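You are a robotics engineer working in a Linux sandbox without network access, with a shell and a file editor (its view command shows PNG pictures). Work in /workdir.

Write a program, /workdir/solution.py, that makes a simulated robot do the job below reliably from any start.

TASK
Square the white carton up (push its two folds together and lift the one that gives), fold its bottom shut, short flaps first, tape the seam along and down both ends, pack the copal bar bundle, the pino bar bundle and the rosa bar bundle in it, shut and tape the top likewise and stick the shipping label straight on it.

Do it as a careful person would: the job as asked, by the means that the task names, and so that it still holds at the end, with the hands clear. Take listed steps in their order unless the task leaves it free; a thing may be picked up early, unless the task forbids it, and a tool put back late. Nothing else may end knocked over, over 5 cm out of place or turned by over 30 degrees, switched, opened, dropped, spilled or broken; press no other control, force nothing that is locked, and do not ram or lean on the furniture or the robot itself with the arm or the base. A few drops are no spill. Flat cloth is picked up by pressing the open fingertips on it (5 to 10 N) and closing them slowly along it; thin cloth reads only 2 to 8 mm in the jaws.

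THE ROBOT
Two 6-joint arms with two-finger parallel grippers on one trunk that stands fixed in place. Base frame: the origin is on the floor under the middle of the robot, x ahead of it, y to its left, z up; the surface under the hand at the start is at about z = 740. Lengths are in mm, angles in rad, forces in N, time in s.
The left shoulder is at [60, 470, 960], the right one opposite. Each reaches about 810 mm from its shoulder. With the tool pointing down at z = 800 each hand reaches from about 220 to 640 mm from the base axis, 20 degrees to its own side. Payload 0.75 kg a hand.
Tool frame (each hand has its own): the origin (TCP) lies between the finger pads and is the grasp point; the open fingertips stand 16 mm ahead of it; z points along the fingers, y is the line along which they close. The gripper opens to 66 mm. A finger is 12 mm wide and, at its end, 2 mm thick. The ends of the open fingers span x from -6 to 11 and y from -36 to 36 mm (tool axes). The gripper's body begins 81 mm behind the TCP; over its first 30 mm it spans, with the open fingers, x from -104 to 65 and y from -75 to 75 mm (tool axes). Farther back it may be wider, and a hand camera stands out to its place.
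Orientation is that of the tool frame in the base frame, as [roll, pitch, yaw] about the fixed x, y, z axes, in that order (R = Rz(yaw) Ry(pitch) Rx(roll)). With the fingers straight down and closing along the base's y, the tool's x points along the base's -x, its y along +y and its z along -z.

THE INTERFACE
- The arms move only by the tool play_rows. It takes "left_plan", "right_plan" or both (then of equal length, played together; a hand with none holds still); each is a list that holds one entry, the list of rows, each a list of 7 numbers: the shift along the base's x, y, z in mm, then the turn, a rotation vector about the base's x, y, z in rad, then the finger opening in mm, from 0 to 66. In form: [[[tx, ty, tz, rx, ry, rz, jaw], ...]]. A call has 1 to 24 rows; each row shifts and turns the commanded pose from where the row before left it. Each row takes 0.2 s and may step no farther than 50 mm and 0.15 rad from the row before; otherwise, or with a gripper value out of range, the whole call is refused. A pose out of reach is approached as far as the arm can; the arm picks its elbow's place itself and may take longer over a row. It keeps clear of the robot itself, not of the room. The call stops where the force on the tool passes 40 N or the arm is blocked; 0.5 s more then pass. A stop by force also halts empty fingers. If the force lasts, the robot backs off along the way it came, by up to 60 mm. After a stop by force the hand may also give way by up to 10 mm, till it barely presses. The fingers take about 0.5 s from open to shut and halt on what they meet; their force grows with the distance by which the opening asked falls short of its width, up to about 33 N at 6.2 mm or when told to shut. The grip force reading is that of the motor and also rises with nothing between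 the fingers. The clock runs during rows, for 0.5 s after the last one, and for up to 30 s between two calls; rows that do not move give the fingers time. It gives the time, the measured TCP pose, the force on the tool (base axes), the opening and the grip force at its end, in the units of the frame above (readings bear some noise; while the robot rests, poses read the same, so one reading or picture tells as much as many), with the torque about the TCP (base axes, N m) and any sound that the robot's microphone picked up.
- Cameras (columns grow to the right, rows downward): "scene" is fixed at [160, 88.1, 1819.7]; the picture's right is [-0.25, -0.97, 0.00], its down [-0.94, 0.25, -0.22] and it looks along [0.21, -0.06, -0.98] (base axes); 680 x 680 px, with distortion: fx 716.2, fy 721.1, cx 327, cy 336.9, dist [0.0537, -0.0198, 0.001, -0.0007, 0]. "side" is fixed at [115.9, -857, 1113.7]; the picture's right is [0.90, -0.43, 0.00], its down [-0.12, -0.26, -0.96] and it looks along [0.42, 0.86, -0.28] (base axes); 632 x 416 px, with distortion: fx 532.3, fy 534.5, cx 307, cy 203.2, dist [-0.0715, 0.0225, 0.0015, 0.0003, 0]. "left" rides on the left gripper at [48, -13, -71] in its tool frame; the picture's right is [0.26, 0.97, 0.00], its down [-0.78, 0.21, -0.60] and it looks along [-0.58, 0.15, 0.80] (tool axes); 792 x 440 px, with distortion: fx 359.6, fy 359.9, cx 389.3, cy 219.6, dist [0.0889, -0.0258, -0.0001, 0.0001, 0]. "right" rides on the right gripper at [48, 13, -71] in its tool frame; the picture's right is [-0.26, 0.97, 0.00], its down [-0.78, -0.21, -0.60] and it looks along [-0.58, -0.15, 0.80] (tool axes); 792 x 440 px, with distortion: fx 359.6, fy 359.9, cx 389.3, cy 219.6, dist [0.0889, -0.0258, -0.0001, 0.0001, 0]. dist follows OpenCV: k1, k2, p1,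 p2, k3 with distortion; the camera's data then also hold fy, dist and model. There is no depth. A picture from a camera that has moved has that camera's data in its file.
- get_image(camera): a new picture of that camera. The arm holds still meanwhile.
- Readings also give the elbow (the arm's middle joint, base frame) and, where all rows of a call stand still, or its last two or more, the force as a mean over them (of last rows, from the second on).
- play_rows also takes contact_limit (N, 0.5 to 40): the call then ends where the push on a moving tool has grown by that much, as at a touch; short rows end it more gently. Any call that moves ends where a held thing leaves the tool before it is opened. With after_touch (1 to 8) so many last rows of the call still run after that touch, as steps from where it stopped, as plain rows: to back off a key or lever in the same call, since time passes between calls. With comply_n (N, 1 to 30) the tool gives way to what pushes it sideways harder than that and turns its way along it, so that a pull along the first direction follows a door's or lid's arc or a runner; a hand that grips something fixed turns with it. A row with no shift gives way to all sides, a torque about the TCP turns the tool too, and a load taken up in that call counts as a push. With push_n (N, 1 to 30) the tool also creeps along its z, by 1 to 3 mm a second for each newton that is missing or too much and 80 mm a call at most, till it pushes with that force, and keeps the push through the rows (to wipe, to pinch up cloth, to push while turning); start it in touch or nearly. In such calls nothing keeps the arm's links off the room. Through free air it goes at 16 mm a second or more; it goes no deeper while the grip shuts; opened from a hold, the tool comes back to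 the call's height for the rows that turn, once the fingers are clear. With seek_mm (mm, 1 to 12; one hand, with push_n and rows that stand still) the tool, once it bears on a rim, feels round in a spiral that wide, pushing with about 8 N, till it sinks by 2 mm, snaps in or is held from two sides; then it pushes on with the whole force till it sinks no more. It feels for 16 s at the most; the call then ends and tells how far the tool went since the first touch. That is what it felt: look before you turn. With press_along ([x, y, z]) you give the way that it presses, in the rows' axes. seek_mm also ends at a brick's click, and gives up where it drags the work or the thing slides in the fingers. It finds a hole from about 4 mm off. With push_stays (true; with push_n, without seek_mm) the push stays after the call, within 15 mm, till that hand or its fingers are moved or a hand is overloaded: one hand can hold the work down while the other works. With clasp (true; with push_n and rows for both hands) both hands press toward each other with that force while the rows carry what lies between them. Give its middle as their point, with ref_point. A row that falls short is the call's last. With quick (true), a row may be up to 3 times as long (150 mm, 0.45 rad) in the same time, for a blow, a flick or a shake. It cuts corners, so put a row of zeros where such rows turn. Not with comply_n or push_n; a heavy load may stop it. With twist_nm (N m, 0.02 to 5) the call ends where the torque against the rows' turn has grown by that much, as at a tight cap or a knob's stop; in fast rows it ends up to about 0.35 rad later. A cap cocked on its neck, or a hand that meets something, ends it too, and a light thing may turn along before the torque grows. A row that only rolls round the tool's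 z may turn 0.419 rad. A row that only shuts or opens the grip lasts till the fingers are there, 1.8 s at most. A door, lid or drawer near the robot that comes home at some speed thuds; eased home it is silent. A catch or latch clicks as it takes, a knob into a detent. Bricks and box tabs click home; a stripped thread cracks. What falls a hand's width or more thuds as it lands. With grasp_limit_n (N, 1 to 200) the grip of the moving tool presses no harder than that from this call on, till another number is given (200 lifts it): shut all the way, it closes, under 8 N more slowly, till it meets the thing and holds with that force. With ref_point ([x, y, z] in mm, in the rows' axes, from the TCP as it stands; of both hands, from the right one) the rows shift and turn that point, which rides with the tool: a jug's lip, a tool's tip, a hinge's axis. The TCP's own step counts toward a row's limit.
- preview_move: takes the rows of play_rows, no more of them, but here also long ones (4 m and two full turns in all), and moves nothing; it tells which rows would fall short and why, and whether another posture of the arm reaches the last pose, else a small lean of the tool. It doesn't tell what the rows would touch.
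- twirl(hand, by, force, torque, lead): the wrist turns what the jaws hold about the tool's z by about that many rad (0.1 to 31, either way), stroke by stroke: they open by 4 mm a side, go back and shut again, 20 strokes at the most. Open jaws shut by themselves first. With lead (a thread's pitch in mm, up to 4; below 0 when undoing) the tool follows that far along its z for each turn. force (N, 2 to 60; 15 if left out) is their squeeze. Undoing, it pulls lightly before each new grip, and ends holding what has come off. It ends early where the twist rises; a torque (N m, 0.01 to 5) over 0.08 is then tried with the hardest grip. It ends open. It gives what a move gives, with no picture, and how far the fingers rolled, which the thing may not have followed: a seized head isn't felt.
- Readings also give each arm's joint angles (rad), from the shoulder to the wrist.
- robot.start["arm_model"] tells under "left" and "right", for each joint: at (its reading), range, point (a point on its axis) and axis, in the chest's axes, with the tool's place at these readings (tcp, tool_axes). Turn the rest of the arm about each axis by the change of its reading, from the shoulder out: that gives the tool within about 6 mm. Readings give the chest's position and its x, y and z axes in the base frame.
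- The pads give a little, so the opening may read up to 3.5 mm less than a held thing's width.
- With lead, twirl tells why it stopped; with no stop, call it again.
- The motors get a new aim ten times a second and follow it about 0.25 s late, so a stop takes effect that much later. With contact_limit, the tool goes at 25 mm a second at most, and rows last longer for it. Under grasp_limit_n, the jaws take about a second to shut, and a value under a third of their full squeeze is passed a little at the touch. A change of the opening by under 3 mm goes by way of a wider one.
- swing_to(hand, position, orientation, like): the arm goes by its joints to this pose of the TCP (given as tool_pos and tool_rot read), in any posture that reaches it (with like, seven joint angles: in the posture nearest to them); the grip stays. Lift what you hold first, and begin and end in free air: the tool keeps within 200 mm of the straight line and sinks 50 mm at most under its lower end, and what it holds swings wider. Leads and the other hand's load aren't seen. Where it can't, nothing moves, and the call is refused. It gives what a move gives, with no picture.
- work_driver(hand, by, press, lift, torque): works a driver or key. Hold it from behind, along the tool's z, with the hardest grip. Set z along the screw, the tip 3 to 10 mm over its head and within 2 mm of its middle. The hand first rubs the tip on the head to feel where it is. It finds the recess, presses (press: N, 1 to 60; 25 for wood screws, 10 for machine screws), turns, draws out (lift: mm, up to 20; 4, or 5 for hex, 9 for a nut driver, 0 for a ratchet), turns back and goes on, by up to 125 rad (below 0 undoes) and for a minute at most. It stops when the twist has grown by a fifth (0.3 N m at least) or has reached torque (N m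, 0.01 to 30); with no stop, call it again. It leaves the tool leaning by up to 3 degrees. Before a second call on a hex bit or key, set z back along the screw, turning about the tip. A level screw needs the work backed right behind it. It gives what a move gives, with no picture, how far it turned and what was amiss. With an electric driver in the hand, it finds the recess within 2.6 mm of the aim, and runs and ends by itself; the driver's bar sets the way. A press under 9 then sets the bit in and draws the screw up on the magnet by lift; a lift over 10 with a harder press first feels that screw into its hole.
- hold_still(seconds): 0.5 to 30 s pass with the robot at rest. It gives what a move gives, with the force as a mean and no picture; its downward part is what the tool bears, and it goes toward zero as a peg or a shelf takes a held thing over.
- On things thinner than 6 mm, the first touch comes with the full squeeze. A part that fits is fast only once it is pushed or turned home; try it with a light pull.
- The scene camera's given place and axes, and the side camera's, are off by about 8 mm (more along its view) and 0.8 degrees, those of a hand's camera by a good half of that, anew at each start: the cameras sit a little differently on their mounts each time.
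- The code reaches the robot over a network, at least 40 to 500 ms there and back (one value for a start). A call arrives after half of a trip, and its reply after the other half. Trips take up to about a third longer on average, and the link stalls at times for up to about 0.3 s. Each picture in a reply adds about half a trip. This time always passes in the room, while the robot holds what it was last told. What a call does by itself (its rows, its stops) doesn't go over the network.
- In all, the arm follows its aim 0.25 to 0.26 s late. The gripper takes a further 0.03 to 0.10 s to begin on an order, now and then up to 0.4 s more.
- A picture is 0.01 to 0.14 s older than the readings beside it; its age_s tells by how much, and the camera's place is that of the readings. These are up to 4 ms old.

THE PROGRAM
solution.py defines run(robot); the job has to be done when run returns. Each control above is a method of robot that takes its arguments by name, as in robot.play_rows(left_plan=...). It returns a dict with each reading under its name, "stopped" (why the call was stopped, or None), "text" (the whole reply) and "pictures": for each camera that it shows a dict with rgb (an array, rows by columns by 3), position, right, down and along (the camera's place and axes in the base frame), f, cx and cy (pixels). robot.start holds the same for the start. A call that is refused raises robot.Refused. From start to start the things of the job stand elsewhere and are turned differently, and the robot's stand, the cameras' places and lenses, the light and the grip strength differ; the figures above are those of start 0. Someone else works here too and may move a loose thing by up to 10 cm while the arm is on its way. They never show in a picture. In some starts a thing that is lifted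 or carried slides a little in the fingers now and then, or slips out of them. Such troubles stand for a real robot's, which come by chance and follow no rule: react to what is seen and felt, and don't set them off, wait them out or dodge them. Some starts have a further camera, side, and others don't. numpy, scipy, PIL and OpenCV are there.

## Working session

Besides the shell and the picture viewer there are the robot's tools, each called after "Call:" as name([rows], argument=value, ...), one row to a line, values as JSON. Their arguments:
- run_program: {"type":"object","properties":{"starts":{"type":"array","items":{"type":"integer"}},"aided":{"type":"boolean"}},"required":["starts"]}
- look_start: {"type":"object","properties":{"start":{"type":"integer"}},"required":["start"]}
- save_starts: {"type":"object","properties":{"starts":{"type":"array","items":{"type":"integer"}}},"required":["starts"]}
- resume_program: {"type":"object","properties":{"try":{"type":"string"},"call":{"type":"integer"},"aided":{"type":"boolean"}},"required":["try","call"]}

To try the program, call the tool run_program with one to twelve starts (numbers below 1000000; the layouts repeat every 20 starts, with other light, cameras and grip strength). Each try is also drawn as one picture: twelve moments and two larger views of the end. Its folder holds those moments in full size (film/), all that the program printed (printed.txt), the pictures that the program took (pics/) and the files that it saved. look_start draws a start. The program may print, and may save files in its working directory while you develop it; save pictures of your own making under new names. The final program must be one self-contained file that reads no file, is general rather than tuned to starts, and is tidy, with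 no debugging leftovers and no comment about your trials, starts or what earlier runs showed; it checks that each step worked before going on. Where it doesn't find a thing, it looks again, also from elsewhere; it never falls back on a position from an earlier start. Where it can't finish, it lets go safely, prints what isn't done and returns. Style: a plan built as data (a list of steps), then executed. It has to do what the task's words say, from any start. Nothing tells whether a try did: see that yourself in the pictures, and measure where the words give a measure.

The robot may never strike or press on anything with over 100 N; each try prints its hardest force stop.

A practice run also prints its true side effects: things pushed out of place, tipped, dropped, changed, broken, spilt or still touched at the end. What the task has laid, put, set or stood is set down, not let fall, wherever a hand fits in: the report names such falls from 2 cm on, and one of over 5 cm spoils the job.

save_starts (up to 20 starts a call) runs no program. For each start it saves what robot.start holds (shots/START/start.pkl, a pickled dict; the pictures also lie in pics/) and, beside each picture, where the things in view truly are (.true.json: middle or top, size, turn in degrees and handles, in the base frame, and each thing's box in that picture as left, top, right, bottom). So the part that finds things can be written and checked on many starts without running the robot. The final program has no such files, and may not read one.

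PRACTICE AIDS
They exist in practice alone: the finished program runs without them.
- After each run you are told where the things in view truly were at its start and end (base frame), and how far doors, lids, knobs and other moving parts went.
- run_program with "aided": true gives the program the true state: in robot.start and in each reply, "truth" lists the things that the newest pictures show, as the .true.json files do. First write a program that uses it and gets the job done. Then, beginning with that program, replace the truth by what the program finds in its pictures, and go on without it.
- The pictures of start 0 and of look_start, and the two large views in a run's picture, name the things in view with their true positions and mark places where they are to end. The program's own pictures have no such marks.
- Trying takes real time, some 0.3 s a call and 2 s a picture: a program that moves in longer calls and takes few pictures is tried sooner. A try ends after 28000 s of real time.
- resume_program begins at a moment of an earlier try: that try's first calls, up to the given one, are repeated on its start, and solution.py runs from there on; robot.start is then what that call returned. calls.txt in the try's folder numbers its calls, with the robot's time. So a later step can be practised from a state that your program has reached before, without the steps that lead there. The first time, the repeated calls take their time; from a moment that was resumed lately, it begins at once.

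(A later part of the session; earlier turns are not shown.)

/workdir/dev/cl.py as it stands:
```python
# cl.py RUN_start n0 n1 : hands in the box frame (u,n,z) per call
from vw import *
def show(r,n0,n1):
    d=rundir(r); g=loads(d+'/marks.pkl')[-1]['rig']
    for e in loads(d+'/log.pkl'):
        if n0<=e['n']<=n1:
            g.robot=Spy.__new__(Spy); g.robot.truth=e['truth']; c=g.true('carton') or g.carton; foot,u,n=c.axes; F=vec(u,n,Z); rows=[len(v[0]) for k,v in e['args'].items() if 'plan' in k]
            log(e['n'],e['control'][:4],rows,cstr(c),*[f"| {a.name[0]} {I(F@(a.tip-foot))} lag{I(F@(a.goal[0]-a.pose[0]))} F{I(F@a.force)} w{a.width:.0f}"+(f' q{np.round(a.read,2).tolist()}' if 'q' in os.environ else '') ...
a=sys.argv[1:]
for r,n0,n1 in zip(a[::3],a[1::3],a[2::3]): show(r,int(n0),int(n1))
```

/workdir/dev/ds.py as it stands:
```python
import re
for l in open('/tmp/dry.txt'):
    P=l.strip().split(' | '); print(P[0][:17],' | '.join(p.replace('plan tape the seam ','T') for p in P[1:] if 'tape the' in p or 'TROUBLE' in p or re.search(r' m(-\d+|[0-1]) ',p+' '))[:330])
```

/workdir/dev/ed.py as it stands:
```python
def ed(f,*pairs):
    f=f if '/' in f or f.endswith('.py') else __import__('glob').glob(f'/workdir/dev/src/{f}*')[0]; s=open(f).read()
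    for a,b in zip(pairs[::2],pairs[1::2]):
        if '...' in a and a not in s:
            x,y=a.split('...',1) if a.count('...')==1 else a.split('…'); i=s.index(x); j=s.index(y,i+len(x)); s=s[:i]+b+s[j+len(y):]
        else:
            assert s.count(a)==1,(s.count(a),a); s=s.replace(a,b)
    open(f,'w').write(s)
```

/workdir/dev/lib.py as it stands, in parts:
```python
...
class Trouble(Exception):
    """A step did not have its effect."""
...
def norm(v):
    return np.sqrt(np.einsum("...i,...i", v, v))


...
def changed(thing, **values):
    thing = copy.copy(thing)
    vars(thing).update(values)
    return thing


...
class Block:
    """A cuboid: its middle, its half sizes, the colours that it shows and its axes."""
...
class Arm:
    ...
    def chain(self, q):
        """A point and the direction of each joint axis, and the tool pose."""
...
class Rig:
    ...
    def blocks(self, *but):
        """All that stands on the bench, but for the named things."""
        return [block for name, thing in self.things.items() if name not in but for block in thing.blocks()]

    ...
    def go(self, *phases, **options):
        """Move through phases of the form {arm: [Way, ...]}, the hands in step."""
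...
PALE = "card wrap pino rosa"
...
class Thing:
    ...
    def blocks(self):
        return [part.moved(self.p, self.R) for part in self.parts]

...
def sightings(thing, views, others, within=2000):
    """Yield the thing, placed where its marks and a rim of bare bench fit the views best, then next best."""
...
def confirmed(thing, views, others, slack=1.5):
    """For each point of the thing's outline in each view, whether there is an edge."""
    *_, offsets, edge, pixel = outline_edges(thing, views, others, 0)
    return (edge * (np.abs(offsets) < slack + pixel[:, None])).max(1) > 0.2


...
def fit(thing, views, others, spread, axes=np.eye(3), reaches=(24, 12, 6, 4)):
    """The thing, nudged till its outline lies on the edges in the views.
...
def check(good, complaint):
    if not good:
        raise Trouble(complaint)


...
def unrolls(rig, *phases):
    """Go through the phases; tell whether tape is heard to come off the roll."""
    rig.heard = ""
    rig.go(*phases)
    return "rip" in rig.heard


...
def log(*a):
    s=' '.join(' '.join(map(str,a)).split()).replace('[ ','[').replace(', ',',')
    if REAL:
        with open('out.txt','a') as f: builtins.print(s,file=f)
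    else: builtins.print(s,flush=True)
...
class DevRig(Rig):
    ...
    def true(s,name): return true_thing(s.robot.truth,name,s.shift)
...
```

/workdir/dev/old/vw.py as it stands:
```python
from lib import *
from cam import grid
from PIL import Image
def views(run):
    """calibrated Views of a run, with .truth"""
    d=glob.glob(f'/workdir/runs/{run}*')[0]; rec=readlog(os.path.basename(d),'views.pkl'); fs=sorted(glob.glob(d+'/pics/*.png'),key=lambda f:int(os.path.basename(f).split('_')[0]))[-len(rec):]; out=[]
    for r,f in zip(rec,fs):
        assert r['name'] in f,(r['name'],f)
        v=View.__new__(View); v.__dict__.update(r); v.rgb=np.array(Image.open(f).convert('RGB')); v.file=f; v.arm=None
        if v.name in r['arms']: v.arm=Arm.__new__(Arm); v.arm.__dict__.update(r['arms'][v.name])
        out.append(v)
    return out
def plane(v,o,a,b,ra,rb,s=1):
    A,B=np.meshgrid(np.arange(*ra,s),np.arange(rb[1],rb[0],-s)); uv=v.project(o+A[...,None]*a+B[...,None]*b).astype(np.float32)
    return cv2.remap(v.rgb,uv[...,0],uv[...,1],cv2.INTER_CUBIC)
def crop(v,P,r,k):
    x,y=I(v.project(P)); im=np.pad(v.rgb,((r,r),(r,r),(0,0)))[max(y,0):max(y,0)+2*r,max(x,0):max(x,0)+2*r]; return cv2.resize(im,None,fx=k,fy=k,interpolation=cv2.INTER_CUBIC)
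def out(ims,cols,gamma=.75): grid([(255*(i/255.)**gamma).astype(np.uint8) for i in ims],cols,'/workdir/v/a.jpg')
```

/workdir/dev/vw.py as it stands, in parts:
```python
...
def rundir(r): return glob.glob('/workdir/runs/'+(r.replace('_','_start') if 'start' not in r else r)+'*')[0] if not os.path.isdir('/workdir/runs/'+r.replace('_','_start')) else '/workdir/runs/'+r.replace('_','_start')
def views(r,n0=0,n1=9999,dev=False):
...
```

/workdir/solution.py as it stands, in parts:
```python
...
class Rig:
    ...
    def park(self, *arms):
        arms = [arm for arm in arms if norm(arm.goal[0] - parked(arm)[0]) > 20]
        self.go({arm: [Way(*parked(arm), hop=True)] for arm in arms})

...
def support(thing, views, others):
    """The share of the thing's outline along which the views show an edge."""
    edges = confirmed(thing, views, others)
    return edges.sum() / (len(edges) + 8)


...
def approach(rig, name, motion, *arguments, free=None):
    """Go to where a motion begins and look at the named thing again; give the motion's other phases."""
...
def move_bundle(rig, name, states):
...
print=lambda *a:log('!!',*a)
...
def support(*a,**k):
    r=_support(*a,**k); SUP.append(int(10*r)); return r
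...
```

```bash
cd /workdir/dev; export OMP_NUM_THREADS=1; grep -B4 -m1 "no room to move" ../runs/083_start109/out.txt | cut -c1-150; grep -B9 -m1 "does not stay" ../runs/083_start107/out.txt | cut -c1-120; python3 cl.py 083_112 164 166 | cut -c1-170; python3 - <<'E'
from ed import ed
ed('65','(0, -15, 15, -30, -45), (65, 58)','(0, -15, 15, -30, -37), (65, 58)',
'''            ((115, -42, 40, -5, 0, 40), (116, -42, 24, -4, 0, 40)),
''','''            ((116, -34, steep - 3, -8, 0, 5), (115, -42, 40, -5, 0, 3), (116, -42, 24, -4, 0, 40)),
''',
'''        if norm(lag) > 20 or right.width > width + 0.8:''','''        if norm(lag) > 20 or right.width > width + 0.55:''',
'''    check(unrolls(rig, roll), "the tape does not stick")
''','''    check(unrolls(rig, roll), "the tape does not stick")
    if right.width > width + 2.5:
        rig.go({right: [changed(climb[right][-2], speed=40)]})
        raise Trouble("the gun is caught on the carton")
''')
ed('40','''    parts = Block((0, 0, 12.5), (86.5, 17, 12), PALE + " copal"),
...Block((0, 0, 24), (83, 6, 0), PALE), *stripes
''','''    top = "band"   # what it shows upward: its band, the orange stripes of its underside, or a plain flank
    flat = Block((0, 0, 12.5), (86.5, 17, 12), PALE + " copal")
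    on_edge = Block((0, 0, 17), (86.5, 12, 17), PALE + " copal")

    def guises(self):
        return [changed(self, top=top) for top in ("band", "stripes", "flank")]

    @property
    def parts(self):
        return self.on_edge if self.top == "flank" else self.flat,

    @property
    def marks(self):
        if self.top == "flank":
            return Block((0, 0, 28), (83, 9, 0), PALE),
        if self.top == "stripes":
            stripes = (Block((0, y, 24), (70, 2, 0), "bench tape") for y in (12, -12))
            return Block((0, 0, 24), (83, 6, 0), PALE), *stripes
''')
ed('55','if lying.upturned:','if lying.top != "band":')
E
./mk.py; cat > t.py <<'E'
from vw import *
def test(r,name,n0,n1,within):
    vs=list(views(r,n0,n1,True)); v=vs[0]; th=v.things[name]; others=[b for k,t in v.things.items() if k!=name for b in t.blocks()]; t=vs[-1].true(name); s=''
    searches=[sightings(g,vs,others,within) for g in th.guises()]
    for g in itertools.chain([th],itertools.chain.from_iterable(zip(*searches))):
        f=fit(g,vs,others,g.spread); c=confirmed(f,vs,others); k=c.sum()/(len(c)+8)
        s+=f' {f.top[0]}{100*k:.0f}/{len(c)}'+'*'*int(norm(f.foot-t.foot)<8) if k>.35 else ' .'
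    log(r,n0,n1,s)
if __name__=='__main__':
    for a in (388,390,120),(393,396,160),(393,402,2000),(405,408,2000),(438,441,2000): test('083_107','copal',*a)
    for a in (333,335,120),(338,341,160): test('078_101','rosa',*a)
    import re
    for r in '083_108','083_111','083_112','083_114','083_109':
        txt=open(rundir(r)+'/out.txt').read(); m=re.search(r'the (\w+) bundle is not in the hand',txt); n=int(re.search(rf'see {m[1]} #(\d+)',txt[m.end():])[1]); test(r,m[1],n-1,n,120)
E
python3 t.py
```

```text
=4 make_room #74 131s
see copal #77 [372 -33 8] s[8] moved[1 0 0] err[0 0 -1 0]
choose lay [620 155 0] m17 0s
travel [None,0] m-31 arms[12,23,24] ['move_bundle','approach']
!! Could not lay the copal bundle aside: there is no room to move the hands.
=8 return_gun #150 250s [354 -158 -10] k-90 z114 o84 f[0 0 0 0]
=9 bring #150 250s
choose work [355 -150 -46] m7 51s
see carton #157 [355 -159 -11] k-89 z116 o84 f[1 0 5 -1] s[6,2,2] moved[1 -1 1] err[1 -1 1 0 -1 1 0 5 -1]
see carton #167 [354 -148 -47] k-90 z113 o90 f[0 0 0 1] s[5,1,1] moved[-1 2 -1] err[0 1 -1 -1 0 0 1 0 0]
choose work [355 -168 -46] m11 2s
see carton #174 [355 -149 -47] k-89 z114 o90 f[1 -1 2 0] s[5,1,1] moved[1 -1 0] err[1 0 0 0 0 1 0 2 0]
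see carton #184 [362 -176 -44] k-90 z113 o86 f[-1 1 1 -1] s[5,1,1] moved[6 -6 1] err[0 1 -1 0 0 -2 1 1 0]
choose work [391 -150 -46] m-4 105s
!! Could not place the carton to shut its bottom: the carton does not stay where it is put.
164 play [1] [373 -195 -73] | l [-110 -13 4] lag[2 -1 -1] F[-11 -2 4] w0 | r [235 -14 6] lag[-4 -1 -2] F[5 0 5] w0
165 play [5,5] [373 -195 -73] | l [-110 -13 4] lag[1 0 -1] F[-33 -3 11] w0 | r [235 -14 6] lag[-3 -1 -2] F[26 -2 7] w0
166 play [17,17] [373 -195 -73] | l [-110 -13 4] lag[0 0 0] F[-2 -1 2] w0 | r [235 -15 8] lag[0 0 0] F[2 -1 1] w0
23 15:16
083_107 388 390 . . . f85/51* . . f46/82 . . . . s39/30 .
083_107 393 396 b41/144 . . f82/144* . . f40/32 . . f46/144 . . f52/137
083_107 393 402 b41/257 . . f87/237* . . f41/223 . . . . . f41/221
083_107 405 408 b37/144 . . f91/144* b62/18 . f38/124 . s72/24 f40/118 . . f41/117
083_107 438 441 b43/43 . s36/86 f85/94* . s46/40 . . . . . s73/25 .
078_101 333 335 . . s67/55* f75/51 . . . . . . . . .
078_101 338 341 . . s58/169* f68/172* . . f40/175 . . . . . f39/157
083_108 56 57 b59/70 b90/82* . f49/59 . . f68/82* . . . . . .
083_111 56 57 b58/75 b90/80* . f82/79* . s36/79 f37/46 . . . . . f50/70
083_112 56 57 . b84/73* s38/58 f57/76* . . . . . . b38/66 . .
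083_114 56 57 . b81/46* . f38/47 . . . . . f39/48 . . .
083_109 107 108 . b76/63* . f69/67* . . f54/46 . . . . . .
```

```bash
cd /workdir/dev; export OMP_NUM_THREADS=1; python3 - <<'E'
from ed import ed
ed('45','''def support(thing, views, others):
...(len(edges) + 8)
''','''def support(thing, views, others, fewest=0):
    """The share of the thing's outline along which the views show an edge; none if too few points are in view."""
    edges = confirmed(thing, views, others)
    return edges.sum() / (len(edges) + 8) if len(edges) >= fewest else 0
''','''        share = support(thing, views, others)
        if share > most:''','''        share = support(thing, views, others, 35 if count else 0)
        if share > most:''')
ed('55','''    take, carry, *_ = approach(''','''    rig.park(rig.right)
    take, carry, *_ = approach(''','''    rig.park(rig.right)
    move_bundle(rig, name, slot''','''    move_bundle(rig, name, slot''')
E
./mk.py; (timeout 280 python3 dry.py 32 33 > /tmp/dry.txt 2>&1; python3 ds.py | cut -c1-250); ./mk.py final; cd ..; awk 'length>120{print FILENAME": "FNR}' solution.py; python3 -m pyflakes solution.py 2>&1 | head; sed -n 1,32p solution.py; grep -n -i "truth\|pickle\|open(\|start [0-9]\|debug\|trial" solution.py; wc solution.py; cp solution.py dev/final_084.py
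```

```text
23 15:17
*33 sim775 cpu30  7:plan stand the carton up (15,25,-30,38) m1 thing | 13:T78 (0,-60,48) m28 | 29:T72 (0,-60,48) m10 thing
*32 sim786 cpu47  13:T78 (0,-60,48) m28 | 29:T72 (0,-60,48) m10 thing
23 15:18
python3.13: No module named pyflakes
"""Erect, pack, seal and label a folding carton with two arms.

Lengths are in mm and poses are (position, rotation matrix) in the base frame.
The job is the list of steps PLAN at the end of the file; run() executes it.
"""
import collections
import copy
import functools
import itertools

import cv2
import numpy as np
from scipy import ndimage
from scipy.spatial.transform import Rotation

X, Y, Z = np.eye(3)
TABLE = 740.0


class Trouble(Exception):
    """A step did not have its effect."""


# ---------------------------------------------------------------- geometry

def vec(*a):
    return np.array(a[0] if len(a) == 1 else a, float)


def norm(v):
    return np.sqrt(np.einsum("...i,...i", v, v))

  2373  14441 109260 solution.py
```

```bash
cd /workdir; cat > dev/un.py <<'E'
import ast,re,collections
s=open('/workdir/solution.py').read(); t=ast.parse(s); W=collections.Counter(re.findall(r'\w+',s))
print('once:',[n.name for n in ast.walk(t) if isinstance(n,(ast.FunctionDef,ast.ClassDef)) and W[n.name]==1],[n.id for n in ast.walk(t) if isinstance(n,ast.Name) and isinstance(n.ctx,ast.Store) and W[n.id]==1])
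import builtins
defined={n.id for n in ast.walk(t) if isinstance(n,ast.Name) and isinstance(n.ctx,ast.Store)}|{n.name for n in ast.walk(t) if isinstance(n,(ast.FunctionDef,ast.ClassDef,ast.ExceptHandler))}|{n.arg for n in ast.walk(t) if isinstance(n,ast.arg)}|{n.asname or n.name for n in ast.walk(t) if isinstance(n,ast.alias)}|set(dir(builtins))
print('undefined:',{n.id for n in ast.walk(t) if isinstance(n,ast.Name)}-defined)
for f in ast.walk(t):
    if isinstance(f,ast.FunctionDef):
        N=[n for n in ast.walk(f) if isinstance(n,ast.Name)]; L={n.id for n in N if isinstance(n.ctx,ast.Load)}
        u={n.id for n in N}-L-{'_'}
        if u: print(f.name,u)
E
python3 dev/un.py
```

```text
once: ['__call__'] []
undefined: set()
```

Call:
run_program(starts=[117,118,120,121,122,123,124,125,126,127,128,129])

```text
start 117: the program ran to its end; ended at 843 s after 453 calls; force stops 0; side effects: none; picture: runs/084_start117/film.png
truly, at the start (base frame, mm): copal bar bundle middle [479.0, 112.0, 753.0], turned -94.0 degrees; white carton inside top [308.0, -37.0, 808.0], turned -86.0 degrees; pino bar bundle middle [376.0, 180.0, 753.0], turned -95.0 degrees; rosa bar bundle middle [376.0, 319.0, 753.0], turned -74.0 degrees; shipping label middle [549.0, 239.0, 815.0], turned -108.0 degrees; white carton left wall middle [348.0, 6.0, 748.0], turned to 2.0 degrees (shut 90.0, open 0.0); white carton left top flap middle [425.0, 11.0, 748.0], turned to 0.0 degrees (shut 90.0, open 0.0); white carton left bottom flap middle [270.0, 1.0, 748.0], turned to 0.0 degrees (shut 90.0, open 0.0); white carton front top flap middle [431.0, -28.0, 742.0], turned to 0.0 degrees (shut 90.0, open 0.0); white carton front bottom flap middle [269.0,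 -39.0, 742.0], turned to 0.0 degrees (shut 90.0, open 0.0); white carton back wall middle [359.0, -163.0, 750.0], turned to 178.0 degrees (shut 90.0, open 0.0); label feeder middle [585.0, 228.0, 777.0], turned -108.0 degrees; white carton back top flap middle [440.0, -158.0, 750.0], turned to 0.0 degrees (shut 90.0, open 0.0); white carton back bottom flap middle [277.0, -169.0, 750.0], turned to 0.0 degrees (shut 90.0, open 0.0); white carton right wall middle [361.0, -204.0, 744.0], turned to 2.0 degrees (shut 90.0, open 0.0); white carton right top flap middle [438.0, -198.0, 744.0], turned to -0.0 degrees (shut 90.0, open 0.0)
truly, at the end (base frame, mm): white carton middle [309.0, -192.0, 790.0], turned 133.0 degrees; pino bar bundle middle [391.0, -112.0, 760.0], turned -137.0 degrees; shipping label middle [336.0, -165.0, 840.0], turned -138.0 degrees; red tape gun middle [492.0, -389.0, 769.0], turned -5.0 degrees; white carton left top flap middle [406.0, -200.0, 834.0], turned to 90.0 degrees (shut 90.0, open 0.0); white carton front top flap middle [334.0, -170.0, 838.0], turned to 90.3 degrees (shut 90.0, open 0.0); white carton left wall middle [430.0, -224.0, 790.0], turned to 88.2 degrees (shut 90.0, open 0.0); clear sliding lid middle [365.0, 768.0, 749.0], turned -90.0 degrees; white carton back top flap middle [380.0, -121.0, 838.0], turned to 90.2 degrees (shut 90.0, open 0.0)
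truly, parts that move: white carton left wall turns from 90 (shut) to 0 (open) degrees: 2 at the start, 2 to 135 on the way, 88.2 at the end; white carton left top flap turns from 90 (shut) to 0 (open) degrees: 0 at the start, 0 to 146.6 on the way, 90 at the end; white carton left bottom flap turns from 90 (shut) to 0 (open) degrees: 0 at the start, -0.8 to 146.2 on the way, 89.6 at the end; white carton front top flap turns from 90 (shut) to 0 (open) degrees: 0 at the start, -76.4 to 90.4 on the way, 90.3 at the end; white carton front bottom flap turns from 90 (shut) to 0 (open) degrees: 0 at the start, 0 to 90.4 on the way, 90 at the end; white carton back wall turns from 90 (shut) to 0 (open) degrees: 178 at the start, 45 to 178 on the way, 91.8 at the end; white carton back top flap turns from 90 (shut) to 0 (open) degrees: 0 at the start, -75.6 to 90.4 on the way, 90.2 at the end; white carton back bottom flap turns from 90 (shut) to 0 (open) degrees: 0 at the start, -0.3 to 90.4 on the way, 90 at the end
Could not lay the copal bundle aside: the copal bundle is not in the hand.
The carton is packed, taped and labelled.

start 118: the program ran to its end; ended at 1248 s after 529 calls; force stops 0; side effects: none; picture: runs/084_start118/film.png
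truly, at the start (base frame, mm): white carton middle [342.0, -158.0, 742.0], turned -108.0 degrees; copal bar bundle middle [462.0, 18.0, 753.0], turned -92.0 degrees; white carton inside top [302.0, -145.0, 808.0], turned -108.0 degrees; pino bar bundle middle [336.0, 107.0, 753.0], turned -76.0 degrees; rosa bar bundle middle [352.0, 254.0, 753.0], turned 155.0 degrees; shipping label middle [513.0, 184.0, 815.0], turned -94.0 degrees; white carton left wall middle [354.0, -120.0, 748.0], turned to 2.0 degrees (shut 90.0, open 0.0); white carton left bottom flap middle [280.0, -96.0, 748.0], turned to 0.0 degrees (shut 90.0, open 0.0); white carton front bottom flap middle [264.0, -133.0, 742.0], turned to 0.0 degrees (shut 90.0, open 0.0); white carton left top flap middle [428.0, -144.0, 748.0], turned to 0.0 degrees (shut 90.0, open 0.0); white carton front top flap middle [419.0, -183.0, 742.0], turned to 0.0 degrees (shut 90.0, open 0.0); label feeder middle [551.0, 181.0, 777.0], turned -94.0 degrees; white carton back wall middle [302.0, -282.0, 750.0], turned to 178.0 degrees (shut 90.0, open 0.0); white carton back bottom flap middle [224.0, -257.0, 750.0], turned to 0.0 degrees (shut 90.0, open 0.0); white carton back top flap middle [379.0, -307.0, 750.0], turned to 0.0 degrees (shut 90.0, open 0.0); leaflet middle [670.0, -174.0, 873.0], turned -90.0 degrees
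truly, at the end (base frame, mm): white carton middle [273.0, -231.0, 790.0], turned 127.0 degrees; shipping label middle [302.0, -205.0, 840.0], turned -142.0 degrees; red tape gun middle [415.0, -516.0, 769.0], turned 8.0 degrees; white carton left top flap middle [370.0, -249.0, 834.0], turned to 89.9 degrees (shut 90.0, open 0.0); clear sliding lid middle [365.0, 668.0, 749.0], turned -90.0 degrees; white carton left wall middle [390.0, -275.0, 790.0], turned to 89.0 degrees (shut 90.0, open 0.0); white carton front top flap middle [299.0, -211.0, 838.0], turned to 90.3 degrees (shut 90.0, open 0.0); white carton back top flap middle [352.0, -168.0, 838.0], turned to 90.3 degrees (shut 90.0, open 0.0); canela bar bundle middle [535.0, 663.0, 757.0], turned 0.0 degrees; white carton right top flap middle [281.0, -131.0, 833.0], turned to 91.4 degrees (shut 90.0, open 0.0); white carton back wall middle [378.0, -148.0, 790.0], turned to 91.0 degrees (shut 90.0, open 0.0)
truly, parts that move: white carton left wall turns from 90 (shut) to 0 (open) degrees: 2 at the start, 2 to 135 on the way, 89 at the end; white carton left bottom flap turns from 90 (shut) to 0 (open) degrees: 0 at the start, -0.3 to 146.1 on the way, 89.6 at the end; white carton front bottom flap turns from 90 (shut) to 0 (open) degrees: 0 at the start, -0.1 to 90.4 on the way, 90 at the end; white carton left top flap turns from 90 (shut) to 0 (open) degrees: 0 at the start, 0 to 147 on the way, 89.9 at the end; white carton front top flap turns from 90 (shut) to 0 (open) degrees: 0 at the start, -76.8 to 90.4 on the way, 90.3 at the end; white carton back wall turns from 90 (shut) to 0 (open) degrees: 178 at the start, 45 to 178 on the way, 91 at the end; white carton back bottom flap turns from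 90 (shut) to 0 (open) degrees: 0 at the start, -0.2 to 90.4 on the way, 90 at the end; white carton back top flap turns from 90 (shut) to 0 (open) degrees: 0 at the start, -78 to 90.4 on the way, 90.3 at the end
Could not lay the tape gun back after the bottom: a move was cut short (stopped in row 13 (right hand): the held thing left the tool; the commanded pose is now the measured one).
The carton is packed, taped and labelled.

start 120: the program ran to its end; ended at 689 s after 362 calls; force stops 0; side effects: none; picture: runs/084_start120/film.png
truly, at the start (base frame, mm): white carton middle [482.0, -105.0, 742.0], turned -108.0 degrees; copal bar bundle middle [363.0, 85.0, 753.0], turned -87.0 degrees; white carton inside top [442.0, -91.0, 808.0], turned -108.0 degrees; pino bar bundle middle [363.0, 147.0, 753.0], turned -90.0 degrees; rosa bar bundle middle [348.0, 311.0, 753.0], turned 173.0 degrees; shipping label middle [501.0, 130.0, 815.0], turned -88.0 degrees; white carton back bottom flap middle [364.0, -203.0, 750.0], turned to 0.0 degrees (shut 90.0, open 0.0); white carton front bottom flap middle [405.0, -79.0, 742.0], turned to 0.0 degrees (shut 90.0, open 0.0); white carton left bottom flap middle [421.0, -42.0, 748.0], turned to 0.0 degrees (shut 90.0, open 0.0); white carton right bottom flap middle [355.0, -242.0, 744.0], turned to -0.0 degrees (shut 90.0, open 0.0); white carton back wall middle [441.0, -228.0, 750.0], turned to 178.0 degrees (shut 90.0, open 0.0); white carton left wall middle [495.0, -67.0, 748.0], turned to 2.0 degrees (shut 90.0, open 0.0); white carton right wall middle [429.0, -266.0, 744.0], turned to 2.0 degrees (shut 90.0, open 0.0); label feeder middle [539.0, 131.0, 777.0], turned -88.0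 degrees; white carton back top flap middle [519.0, -254.0, 750.0], turned to 0.0 degrees (shut 90.0, open 0.0); white carton front top flap middle [559.0, -130.0, 742.0], turned to 0.0 degrees (shut 90.0, open 0.0)
truly, at the end (base frame, mm): white carton middle [297.0, -85.0, 790.0], turned 111.0 degrees; copal bar bundle middle [331.0, -64.0, 760.0], turned -158.0 degrees; white carton inside top [359.0, -61.0, 748.0], turned 111.0 degrees; pino bar bundle middle [340.0, 96.0, 753.0], turned -91.0 degrees; rosa bar bundle middle [348.0, 311.0, 753.0], turned 173.0 degrees; shipping label middle [501.0, 130.0, 815.0], turned -88.0 degrees; white carton right top flap middle [320.0, 37.0, 867.0], turned to -0.0 degrees (shut 90.0, open 0.0); white carton front top flap middle [274.0, -94.0, 860.0], turned to -47.9 degrees (shut 90.0, open 0.0); white carton left top flap middle [396.0, -157.0, 867.0], turned to 9.1 degrees (shut 90.0, open 0.0); white carton right wall middle [321.0, 38.0, 790.0], turned to 91.0 degrees (shut 90.0, open 0.0); white carton back top flap middle [445.0, -30.0, 860.0], turned to -49.2 degrees (shut 90.0, open 0.0); white carton left wall middle [398.0, -162.0, 790.0], turned to 91.0 degrees (shut 90.0, open 0.0); white carton right bottom flap middle [332.0, 6.0, 746.0], turned to 89.9 degrees (shut 90.0, open 0.0); white carton back wall middle [422.0, -39.0, 790.0], turned to 89.0 degrees (shut 90.0, open 0.0); white carton left bottom flap middle [387.0, -130.0, 746.0], turned to 89.9 degrees (shut 90.0, open 0.0); white carton front bottom flap middle [328.0, -73.0, 742.0], turned to 90.2 degrees (shut 90.0, open 0.0)
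truly, parts that move: white carton back bottom flap turns from 90 (shut) to 0 (open) degrees: 0 at the start, -1.2 to 90.4 on the way, 90 at the end; white carton front bottom flap turns from 90 (shut) to 0 (open) degrees: 0 at the start, -1.4 to 90.4 on the way, 90.2 at the end; white carton left bottom flap turns from 90 (shut) to 0 (open) degrees: 0 at the start, -0.2 to 146.9 on the way, 89.9 at the end; white carton right bottom flap turns from 90 (shut) to 0 (open) degrees: -0 at the start, -1 to 152.2 on the way, 89.9 at the end; white carton back wall turns from 90 (shut) to 0 (open) degrees: 178 at the start, 45 to 178 on the way, 89 at the end; white carton left wall turns from 90 (shut) to 0 (open) degrees: 2 at the start, 2 to 135 on the way, 91 at the end; white carton right wall turns from 90 (shut) to 0 (open) degrees: 2 at the start, 2 to 135 on the way, 91 at the end; white carton back top flap turns from 90 (shut) to 0 (open) degrees: 0 at the start, -77.1 to 1.1 on the way, -49.2 at the end
Could not pack the pino bundle: a move was cut short (stopped in row 8 (left hand): the held thing left the tool; the commanded pose is now the measured one).
Could not pack the pino bundle: the pino bundle is not in the hand.
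Could not pack the pino bundle: there is no room to move a bundle.
Could not pack the pino bundle: there is no room to move a bundle.
Not done: pack the pino bundle; part the packed bundles; pack the rosa bundle; have the tape gun ready for the top; place the carton to shut its top; fold the short top flaps; fold the long top flaps; take the tape gun for the top; tape the top; lay the tape gun back after the top; check the tape on the top; place the carton to label it; stick the label on.

start 121: the program ran to its end; ended at 1007 s after 477 calls; force stops 0; side effects: none; picture: runs/084_start121/film.png
truly, at the start (base frame, mm): white carton middle [391.0, -101.0, 742.0], turned -114.0 degrees; copal bar bundle middle [405.0, 73.0, 753.0], turned -89.0 degrees; white carton inside top [352.0, -84.0, 808.0], turned -114.0 degrees; pino bar bundle middle [351.0, 158.0, 753.0], turned -96.0 degrees; rosa bar bundle middle [362.0, 300.0, 753.0], turned 138.0 degrees; shipping label middle [544.0, 186.0, 815.0], turned -104.0 degrees; white carton front bottom flap middle [316.0, -68.0, 742.0], turned to 0.0 degrees (shut 90.0, open 0.0); white carton left bottom flap middle [336.0, -33.0, 748.0], turned to 0.0 degrees (shut 90.0, open 0.0); white carton back bottom flap middle [264.0, -186.0, 750.0], turned to 0.0 degrees (shut 90.0, open 0.0); label feeder middle [581.0, 176.0, 777.0], turned -104.0 degrees; white carton left wall middle [407.0, -64.0, 748.0], turned to 2.0 degrees (shut 90.0, open 0.0); white carton back wall middle [338.0, -219.0, 750.0], turned to 178.0 degrees (shut 90.0, open 0.0); white carton left top flap middle [478.0, -95.0, 748.0], turned to 0.0 degrees (shut 90.0, open 0.0); white carton front top flap middle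 [465.0, -134.0, 742.0], turned to 0.0 degrees (shut 90.0, open 0.0); white carton back top flap middle [412.0, -252.0, 750.0], turned to 0.0 degrees (shut 90.0, open 0.0)
truly, at the end (base frame, mm): white carton middle [309.0, -225.0, 790.0], turned 134.0 degrees; pino bar bundle middle [388.0, -142.0, 760.0], turned 44.0 degrees; shipping label middle [334.0, -196.0, 840.0], turned -136.0 degrees; red tape gun middle [430.0, -463.0, 769.0], turned -14.0 degrees; white carton left top flap middle [405.0, -231.0, 834.0], turned to 89.9 degrees (shut 90.0, open 0.0); white carton front top flap middle [333.0, -202.0, 838.0], turned to 90.3 degrees (shut 90.0, open 0.0); white carton left wall middle [429.0, -253.0, 790.0], turned to 87.1 degrees (shut 90.0, open 0.0); white carton back top flap middle [377.0, -151.0, 838.0], turned to 90.2 degrees (shut 90.0, open 0.0); white carton right top flap middle [305.0, -122.0, 833.0], turned to 91.5 degrees (shut 90.0, open 0.0)
truly, parts that move: white carton front bottom flap turns from 90 (shut) to 0 (open) degrees: 0 at the start, -2 to 90.4 on the way, 90 at the end; white carton left bottom flap turns from 90 (shut) to 0 (open) degrees: 0 at the start, -1.1 to 146 on the way, 89.6 at the end; white carton back bottom flap turns from 90 (shut) to 0 (open) degrees: 0 at the start, -1 to 90.4 on the way, 90 at the end; white carton left wall turns from 90 (shut) to 0 (open) degrees: 2 at the start, 2 to 135 on the way, 87.1 at the end; white carton back wall turns from 90 (shut) to 0 (open) degrees: 178 at the start, 45 to 178 on the way, 92.9 at the end; white carton left top flap turns from 90 (shut) to 0 (open) degrees: 0 at the start, 0 to 147 on the way, 89.9 at the end; white carton front top flap turns from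 90 (shut) to 0 (open) degrees: 0 at the start, -77.8 to 90.4 on the way, 90.3 at the end; white carton back top flap turns from 90 (shut) to 0 (open) degrees: 0 at the start, -81.6 to 90.4 on the way, 90.2 at the end
Could not pack the pino bundle: the pino bundle has moved.
The carton is packed, taped and labelled.

start 122: the program ran to its end; ended at 956 s after 452 calls; force stops 0; side effects: none; picture: runs/084_start122/film.png
truly, at the start (base frame, mm): white carton middle [399.0, -104.0, 742.0], turned -87.0 degrees; copal bar bundle middle [290.0, 90.0, 753.0], turned -89.0 degrees; white carton inside top [356.0, -106.0, 808.0], turned -87.0 degrees; pino bar bundle middle [289.0, 142.0, 753.0], turned -90.0 degrees; rosa bar bundle middle [345.0, 266.0, 753.0], turned 101.0 degrees; shipping label middle [472.0, 111.0, 815.0], turned -87.0 degrees; white carton left bottom flap middle [319.0, -68.0, 748.0], turned to 0.0 degrees (shut 90.0, open 0.0); white carton front bottom flap middle [317.0, -108.0, 742.0], turned to 0.0 degrees (shut 90.0, open 0.0); white carton left wall middle [397.0, -64.0, 748.0], turned to 2.0 degrees (shut 90.0, open 0.0); white carton back bottom flap middle [323.0, -238.0, 750.0], turned to 0.0 degrees (shut 90.0, open 0.0); white carton back wall middle [404.0, -234.0, 750.0], turned to 178.0 degrees (shut 90.0, open 0.0); white carton left top flap middle [474.0, -61.0, 748.0], turned to 0.0 degrees (shut 90.0, open 0.0); white carton front top flap middle [480.0, -101.0, 742.0], turned to 0.0 degrees (shut 90.0, open 0.0); white carton right bottom flap middle [329.0, -278.0, 744.0], turned to -0.0 degrees (shut 90.0, open 0.0); white carton right wall middle [406.0, -274.0, 744.0], turned to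 2.0 degrees (shut 90.0, open 0.0); white carton back top flap middle [486.0, -230.0, 750.0], turned to 0.0 degrees (shut 90.0, open 0.0)
truly, at the end (base frame, mm): white carton middle [286.0, -229.0, 790.0], turned 128.0 degrees; shipping label middle [318.0, -203.0, 840.0], turned -142.0 degrees; red tape gun middle [465.0, -478.0, 769.0], turned -13.0 degrees; white carton left top flap middle [382.0, -246.0, 834.0], turned to 89.9 degrees (shut 90.0, open 0.0); white carton left wall middle [403.0, -271.0, 790.0], turned to 88.1 degrees (shut 90.0, open 0.0); white carton front top flap middle [313.0, -209.0, 838.0], turned to 90.3 degrees (shut 90.0, open 0.0); clear sliding lid middle [315.0, 718.0, 749.0], turned -90.0 degrees; white carton back top flap middle [363.0, -165.0, 838.0], turned to 90.2 degrees (shut 90.0, open 0.0); canela bar bundle middle [485.0, 713.0, 757.0], turned 0.0 degrees; white carton right top flap middle [294.0, -128.0, 833.0], turned to 91.8 degrees (shut 90.0, open 0.0); white carton back wall middle [390.0, -144.0, 790.0], turned to 91.9 degrees (shut 90.0, open 0.0)
truly, parts that move: white carton left bottom flap turns from 90 (shut) to 0 (open) degrees: 0 at the start, -0.2 to 146.4 on the way, 89.6 at the end; white carton front bottom flap turns from 90 (shut) to 0 (open) degrees: 0 at the start, 0 to 90.4 on the way, 90 at the end; white carton left wall turns from 90 (shut) to 0 (open) degrees: 2 at the start, 2 to 135 on the way, 88.1 at the end; white carton back bottom flap turns from 90 (shut) to 0 (open) degrees: 0 at the start, -0.9 to 90.4 on the way, 90 at the end; white carton back wall turns from 90 (shut) to 0 (open) degrees: 178 at the start, 45 to 178 on the way, 91.9 at the end; white carton left top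 flap turns from 90 (shut) to 0 (open) degrees: 0 at the start, 0 to 147.3 on the way, 89.9 at the end; white carton front top flap turns from 90 (shut) to 0 (open) degrees: 0 at the start, -77 to 90.4 on the way, 90.3 at the end; white carton right bottom flap turns from 90 (shut) to 0 (open) degrees: -0 at the start, -1.3 to 152.9 on the way, 89.7 at the end
The carton is packed, taped and labelled.

start 123: the program ran to its end; ended at 1151 s after 488 calls; force stops 0; side effects: none; picture: runs/084_start123/film.png
truly, at the start (base frame, mm): copal bar bundle middle [278.0, 36.0, 753.0], turned -90.0 degrees; white carton inside top [219.0, -126.0, 808.0], turned -86.0 degrees; pino bar bundle middle [299.0, 100.0, 753.0], turned -88.0 degrees; rosa bar bundle middle [351.0, 265.0, 753.0], turned -164.0 degrees; shipping label middle [474.0, 120.0, 815.0], turned -52.0 degrees; label feeder middle [504.0, 143.0, 777.0], turned -52.0 degrees; white carton left wall middle [258.0, -83.0, 748.0], turned to 2.0 degrees (shut 90.0, open 0.0); white carton left top flap middle [336.0, -77.0, 748.0], turned to 0.0 degrees (shut 90.0, open 0.0); white carton front top flap middle [342.0, -117.0, 742.0], turned to 0.0 degrees (shut 90.0, open 0.0); white carton left bottom flap middle [181.0, -88.0, 748.0], turned to 0.0 degrees (shut 90.0, open 0.0); white carton front bottom flap middle [180.0, -128.0, 742.0], turned to 0.0 degrees (shut 90.0, open 0.0); white carton back wall middle [270.0, -252.0, 750.0], turned to 178.0 degrees (shut 90.0, open 0.0); white carton back top flap middle [351.0, -247.0, 750.0], turned to 0.0 degrees (shut 90.0, open 0.0); white carton back bottom flap middle [189.0, -258.0, 750.0], turned to 0.0 degrees (shut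 90.0, open 0.0); white carton right wall middle [273.0, -293.0, 744.0], turned to 2.0 degrees (shut 90.0, open 0.0); white carton right top flap middle [350.0, -287.0, 744.0], turned to -0.0 degrees (shut 90.0, open 0.0)
truly, at the end (base frame, mm): white carton middle [277.0, -225.0, 790.0], turned 128.0 degrees; pino bar bundle middle [365.0, -150.0, 760.0], turned -142.0 degrees; shipping label middle [311.0, -199.0, 840.0], turned -142.0 degrees; red tape gun middle [411.0, -546.0, 769.0], turned 11.0 degrees; white carton left top flap middle [375.0, -241.0, 834.0], turned to 90.0 degrees (shut 90.0, open 0.0); clear sliding lid middle [315.0, 668.0, 749.0], turned -90.0 degrees; white carton left wall middle [395.0, -267.0, 790.0], turned to 89.1 degrees (shut 90.0, open 0.0); white carton front top flap middle [304.0, -204.0, 838.0], turned to 90.3 degrees (shut 90.0, open 0.0); canela bar bundle middle [485.0, 663.0, 757.0], turned 0.0 degrees; white carton back top flap middle [356.0, -161.0, 838.0], turned to 90.2 degrees (shut 90.0, open 0.0); white carton front bottom flap middle [304.0, -204.0, 742.0], turned to 90.0 degrees (shut 90.0, open 0.0); white carton right top flap middle [285.0, -124.0, 833.0], turned to 91.6 degrees (shut 90.0, open 0.0)
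truly, parts that move: white carton left wall turns from 90 (shut) to 0 (open) degrees: 2 at the start, 2 to 135 on the way, 89.1 at the end; white carton left top flap turns from 90 (shut) to 0 (open) degrees: 0 at the start, 0 to 146.6 on the way, 90 at the end; white carton front top flap turns from 90 (shut) to 0 (open) degrees: 0 at the start, -75.9 to 90.4 on the way, 90.3 at the end; white carton left bottom flap turns from 90 (shut) to 0 (open) degrees: 0 at the start, -1.4 to 146.4 on the way, 89.6 at the end; white carton front bottom flap turns from 90 (shut) to 0 (open) degrees: 0 at the start, -1.5 to 90.4 on the way, 90 at the end; white carton back wall turns from 90 (shut) to 0 (open) degrees: 178 at the start, 45 to 178 on the way, 90.9 at the end; white carton back top flap turns from 90 (shut) to 0 (open) degrees: 0 at the start, -78.4 to 90.4 on the way, 90.2 at the end; white carton back bottom flap turns from 90 (shut) to 0 (open) degrees: 0 at the start, -1.3 to 90.4 on the way, 90 at the end
The carton is packed, taped and labelled.

start 124: the program ran to its end; ended at 1235 s after 603 calls; force stops 0; side effects: none; picture: runs/084_start124/film.png
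truly, at the start (base frame, mm): white carton middle [377.0, -93.0, 742.0], turned -88.0 degrees; copal bar bundle middle [352.0, 61.0, 753.0], turned -81.0 degrees; white carton inside top [335.0, -95.0, 808.0], turned -88.0 degrees; pino bar bundle middle [299.0, 151.0, 753.0], turned -110.0 degrees; rosa bar bundle middle [296.0, 290.0, 753.0], turned 119.0 degrees; shipping label middle [471.0, 183.0, 815.0], turned -72.0 degrees; white carton left wall middle [376.0, -53.0, 748.0], turned to 2.0 degrees (shut 90.0, open 0.0); white carton left bottom flap middle [298.0, -56.0, 748.0], turned to 0.0 degrees (shut 90.0, open 0.0); white carton front bottom flap middle [296.0, -96.0, 742.0], turned to 0.0 degrees (shut 90.0, open 0.0); white carton left top flap middle [453.0, -50.0, 748.0], turned to 0.0 degrees (shut 90.0, open 0.0); white carton front top flap middle [459.0, -90.0, 742.0], turned to 0.0 degrees (shut 90.0, open 0.0); white carton back wall middle [383.0, -223.0, 750.0], turned to 178.0 degrees (shut 90.0, open 0.0); white carton back bottom flap middle [302.0, -226.0, 750.0], turned to 0.0 degrees (shut 90.0, open 0.0); white carton back top flap middle [464.0, -219.0, 750.0], turned to 0.0 degrees (shut 90.0, open 0.0); white carton right wall middle [384.0, -263.0, 744.0], turned to 2.0 degrees (shut 90.0, open 0.0); white carton right bottom flap middle [307.0, -266.0, 744.0], turned to -0.0 degrees (shut 90.0, open 0.0)
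truly, at the end (base frame, mm): white carton middle [300.0, -232.0, 790.0], turned 132.0 degrees; pino bar bundle middle [380.0, -150.0, 760.0], turned 42.0 degrees; shipping label middle [325.0, -197.0, 840.0], turned -137.0 degrees; red tape gun middle [465.0, -476.0, 769.0], turned -12.0 degrees; white carton left top flap middle [397.0, -240.0, 833.0], turned to 91.4 degrees (shut 90.0, open 0.0); white carton front top flap middle [324.0, -209.0, 838.0], turned to 90.3 degrees (shut 90.0, open 0.0); white carton left wall middle [420.0, -264.0, 790.0], turned to 88.0 degrees (shut 90.0, open 0.0); clear sliding lid middle [315.0, 718.0, 749.0], turned -90.0 degrees; canela bar bundle middle [485.0, 713.0, 757.0], turned 0.0 degrees; white carton back top flap middle [371.0, -161.0, 838.0], turned to 90.3 degrees (shut 90.0, open 0.0); white carton front bottom flap middle [324.0, -209.0, 742.0], turned to 90.0 degrees (shut 90.0, open 0.0); white carton right top flap middle [299.0, -130.0, 833.0], turned to 91.9 degrees (shut 90.0, open 0.0)
truly, parts that move: white carton left wall turns from 90 (shut) to 0 (open) degrees: 2 at the start, 2 to 135 on the way, 88 at the end; white carton left bottom flap turns from 90 (shut) to 0 (open) degrees: 0 at the start, -0.2 to 146.4 on the way, 89.6 at the end; white carton front bottom flap turns from 90 (shut) to 0 (open) degrees: 0 at the start, -1.5 to 90.4 on the way, 90 at the end; white carton left top flap turns from 90 (shut) to 0 (open) degrees: 0 at the start, 0 to 151.7 on the way, 91.4 at the end; white carton front top flap turns from 90 (shut) to 0 (open) degrees: 0 at the start, -75.2 to 90.4 on the way, 90.3 at the end; white carton back wall turns from 90 (shut) to 0 (open) degrees: 178 at the start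, 45 to 178 on the way, 92 at the end; white carton back bottom flap turns from 90 (shut) to 0 (open) degrees: 0 at the start, -0.2 to 90.4 on the way, 90 at the end; white carton back top flap turns from 90 (shut) to 0 (open) degrees: 0 at the start, -77.5 to 90.5 on the way, 90.3 at the end
Could not lay the copal bundle aside: the copal bundle is not in the hand.
Could not pack the copal bundle: a move was cut short (stopped in row 9 (left hand): the held thing left the tool; the commanded pose is now the measured one).
Could not pack the rosa bundle: a move was cut short (stopped in row 1 (left hand): the held thing left the tool; the commanded pose is now the measured one).
Could not take the tape gun for the top: a move was cut short (stopped in row 16 (right hand): the held thing left the tool; the commanded pose is now the measured one).
The carton is packed, taped and labelled.

start 125: the program ran to its end; ended at 1682 s after 717 calls; force stops 0; side effects: none; picture: runs/084_start125/film.png
truly, at the start (base frame, mm): white carton middle [458.0, -217.0, 742.0], turned -88.0 degrees; copal bar bundle middle [446.0, -15.0, 753.0], turned -82.0 degrees; white carton inside top [416.0, -218.0, 808.0], turned -88.0 degrees; pino bar bundle middle [480.0, 94.0, 753.0], turned -90.0 degrees; rosa bar bundle middle [429.0, 204.0, 753.0], turned -79.0 degrees; shipping label middle [627.0, 58.0, 815.0], turned -96.0 degrees; white carton left bottom flap middle [379.0, -179.0, 748.0], turned to 0.0 degrees (shut 90.0, open 0.0); white carton front bottom flap middle [376.0, -219.0, 742.0], turned to 0.0 degrees (shut 90.0, open 0.0); white carton back bottom flap middle [380.0, -349.0, 750.0], turned to 0.0 degrees (shut 90.0, open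 0.0); white carton left wall middle [457.0, -177.0, 748.0], turned to 2.0 degrees (shut 90.0, open 0.0); white carton back wall middle [462.0, -347.0, 750.0], turned to 178.0 degrees (shut 90.0, open 0.0); white carton right bottom flap middle [385.0, -389.0, 744.0], turned to -0.0 degrees (shut 90.0, open 0.0); white carton left top flap middle [534.0, -174.0, 748.0], turned to 0.0 degrees (shut 90.0, open 0.0); white carton right wall middle [463.0, -387.0, 744.0], turned to 2.0 degrees (shut 90.0, open 0.0); white carton front top flap middle [539.0, -214.0, 742.0], turned to 0.0 degrees (shut 90.0, open 0.0); white carton back top flap middle [543.0, -344.0, 750.0], turned to 0.0 degrees (shut 90.0, open 0.0)
truly, at the end (base frame, mm): white carton middle [309.0, -188.0, 790.0], turned 131.0 degrees; shipping label middle [336.0, -159.0, 840.0], turned -139.0 degrees; red tape gun middle [466.0, -540.0, 769.0], turned 5.0 degrees; clear sliding lid middle [415.0, 618.0, 749.0], turned -90.0 degrees; white carton left top flap middle [404.0, -199.0, 834.0], turned to 90.0 degrees (shut 90.0, open 0.0); white carton front top flap middle [334.0, -167.0, 838.0], turned to 90.3 degrees (shut 90.0, open 0.0); white carton left wall middle [427.0, -223.0, 790.0], turned to 87.1 degrees (shut 90.0, open 0.0); canela bar bundle middle [585.0, 613.0, 757.0], turned 0.0 degrees; white carton back top flap middle [381.0, -118.0, 838.0], turned to 90.2 degrees (shut 90.0, open 0.0)
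truly, parts that move: white carton left bottom flap turns from 90 (shut) to 0 (open) degrees: 0 at the start, -0.2 to 146.3 on the way, 89.7 at the end; white carton front bottom flap turns from 90 (shut) to 0 (open) degrees: 0 at the start, -1 to 90.4 on the way, 90 at the end; white carton back bottom flap turns from 90 (shut) to 0 (open) degrees: 0 at the start, -0.2 to 90.4 on the way, 90 at the end; white carton left wall turns from 90 (shut) to 0 (open) degrees: 2 at the start, 2 to 135 on the way, 87.1 at the end; white carton back wall turns from 90 (shut) to 0 (open) degrees: 178 at the start, 45 to 178 on the way, 92.9 at the end; white carton right bottom flap turns from 90 (shut) to 0 (open) degrees: -0 at the start, -1.8 to 153.5 on the way, 89.7 at the end; white carton left top flap turns from 90 (shut) to 0 (open) degrees: 0 at the start, 0 to 147.3 on the way, 90 at the end; white carton right wall turns from 90 (shut) to 0 (open) degrees: 2 at the start, 2 to 135 on the way, 87.1 at the end
Could not lay the pino bundle aside: the pino bundle is not in the hand.
Could not check the tape on the bottom: the tape has gaps.
Could not check the tape on the bottom: the tape has gaps.
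Could not tape the bottom: a move was cut short (stopped in row 11 (right hand): the held thing left the tool; the commanded pose is now the measured one).
The carton is packed, taped and labelled.

start 126: the program ran to its end; ended at 1089 s after 454 calls; force stops 0; side effects: none; picture: runs/084_start126/film.png
truly, at the start (base frame, mm): white carton middle [298.0, -111.0, 742.0], turned -95.0 degrees; copal bar bundle middle [306.0, 66.0, 753.0], turned -93.0 degrees; white carton inside top [256.0, -107.0, 808.0], turned -95.0 degrees; pino bar bundle middle [328.0, 143.0, 753.0], turned -83.0 degrees; rosa bar bundle middle [290.0, 225.0, 753.0], turned -90.0 degrees; shipping label middle [487.0, 179.0, 815.0], turned -78.0 degrees; white carton left wall middle [301.0, -71.0, 748.0], turned to 2.0 degrees (shut 90.0, open 0.0); white carton left bottom flap middle [224.0, -65.0, 748.0], turned to 0.0 degrees (shut 90.0, open 0.0); white carton left top flap middle [378.0, -77.0, 748.0], turned to 0.0 degrees (shut 90.0, open 0.0); white carton front bottom flap middle [217.0, -104.0, 742.0], turned to 0.0 degrees (shut 90.0, open 0.0); label feeder middle [524.0, 187.0, 777.0], turned -78.0 degrees; white carton front top flap middle [379.0, -118.0, 742.0], turned to 0.0 degrees (shut 90.0, open 0.0); white carton back wall middle [287.0, -240.0, 750.0], turned to 178.0 degrees (shut 90.0, open 0.0); white carton back bottom flap middle [206.0, -234.0, 750.0], turned to 0.0 degrees (shut 90.0, open 0.0); white carton back top flap middle [368.0, -247.0, 750.0], turned to 0.0 degrees (shut 90.0, open 0.0)
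truly, at the end (base frame, mm): white carton middle [276.0, -227.0, 790.0], turned 128.0 degrees; pino bar bundle middle [363.0, -152.0, 760.0], turned -142.0 degrees; shipping label middle [303.0, -199.0, 840.0], turned -142.0 degrees; red tape gun middle [388.0, -443.0, 769.0], turned 17.0 degrees; white carton left top flap middle [373.0, -244.0, 834.0], turned to 90.0 degrees (shut 90.0, open 0.0); white carton left wall middle [394.0, -270.0, 790.0], turned to 88.8 degrees (shut 90.0, open 0.0); white carton front top flap middle [303.0, -207.0, 838.0], turned to 90.3 degrees (shut 90.0, open 0.0); white carton back top flap middle [355.0, -164.0, 838.0], turned to 90.1 degrees (shut 90.0, open 0.0); white carton right top flap middle [284.0, -126.0, 833.0], turned to 91.5 degrees (shut 90.0, open 0.0)
truly, parts that move: white carton left wall turns from 90 (shut) to 0 (open) degrees: 2 at the start, 2 to 135 on the way, 88.8 at the end; white carton left bottom flap turns from 90 (shut) to 0 (open) degrees: 0 at the start, -1 to 146.7 on the way, 89.6 at the end; white carton left top flap turns from 90 (shut) to 0 (open) degrees: 0 at the start, 0 to 146.5 on the way, 90 at the end; white carton front bottom flap turns from 90 (shut) to 0 (open) degrees: 0 at the start, 0 to 90.4 on the way, 90 at the end; white carton front top flap turns from 90 (shut) to 0 (open) degrees: 0 at the start, -64 to 90.4 on the way, 90.3 at the end; white carton back wall turns from 90 (shut) to 0 (open) degrees: 178 at the start, 45 to 178 on the way, 91.2 at the end; white carton back bottom flap turns from 90 (shut) to 0 (open) degrees: 0 at the start, -0.2 to 90.5 on the way, 90 at the end; white carton back top flap turns from 90 (shut) to 0 (open) degrees: 0 at the start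, -61 to 90.3 on the way, 90.1 at the end
The carton is packed, taped and labelled.

start 127: the program ran to its end; ended at 1071 s after 488 calls; force stops 0; side effects: none; picture: runs/084_start127/film.png
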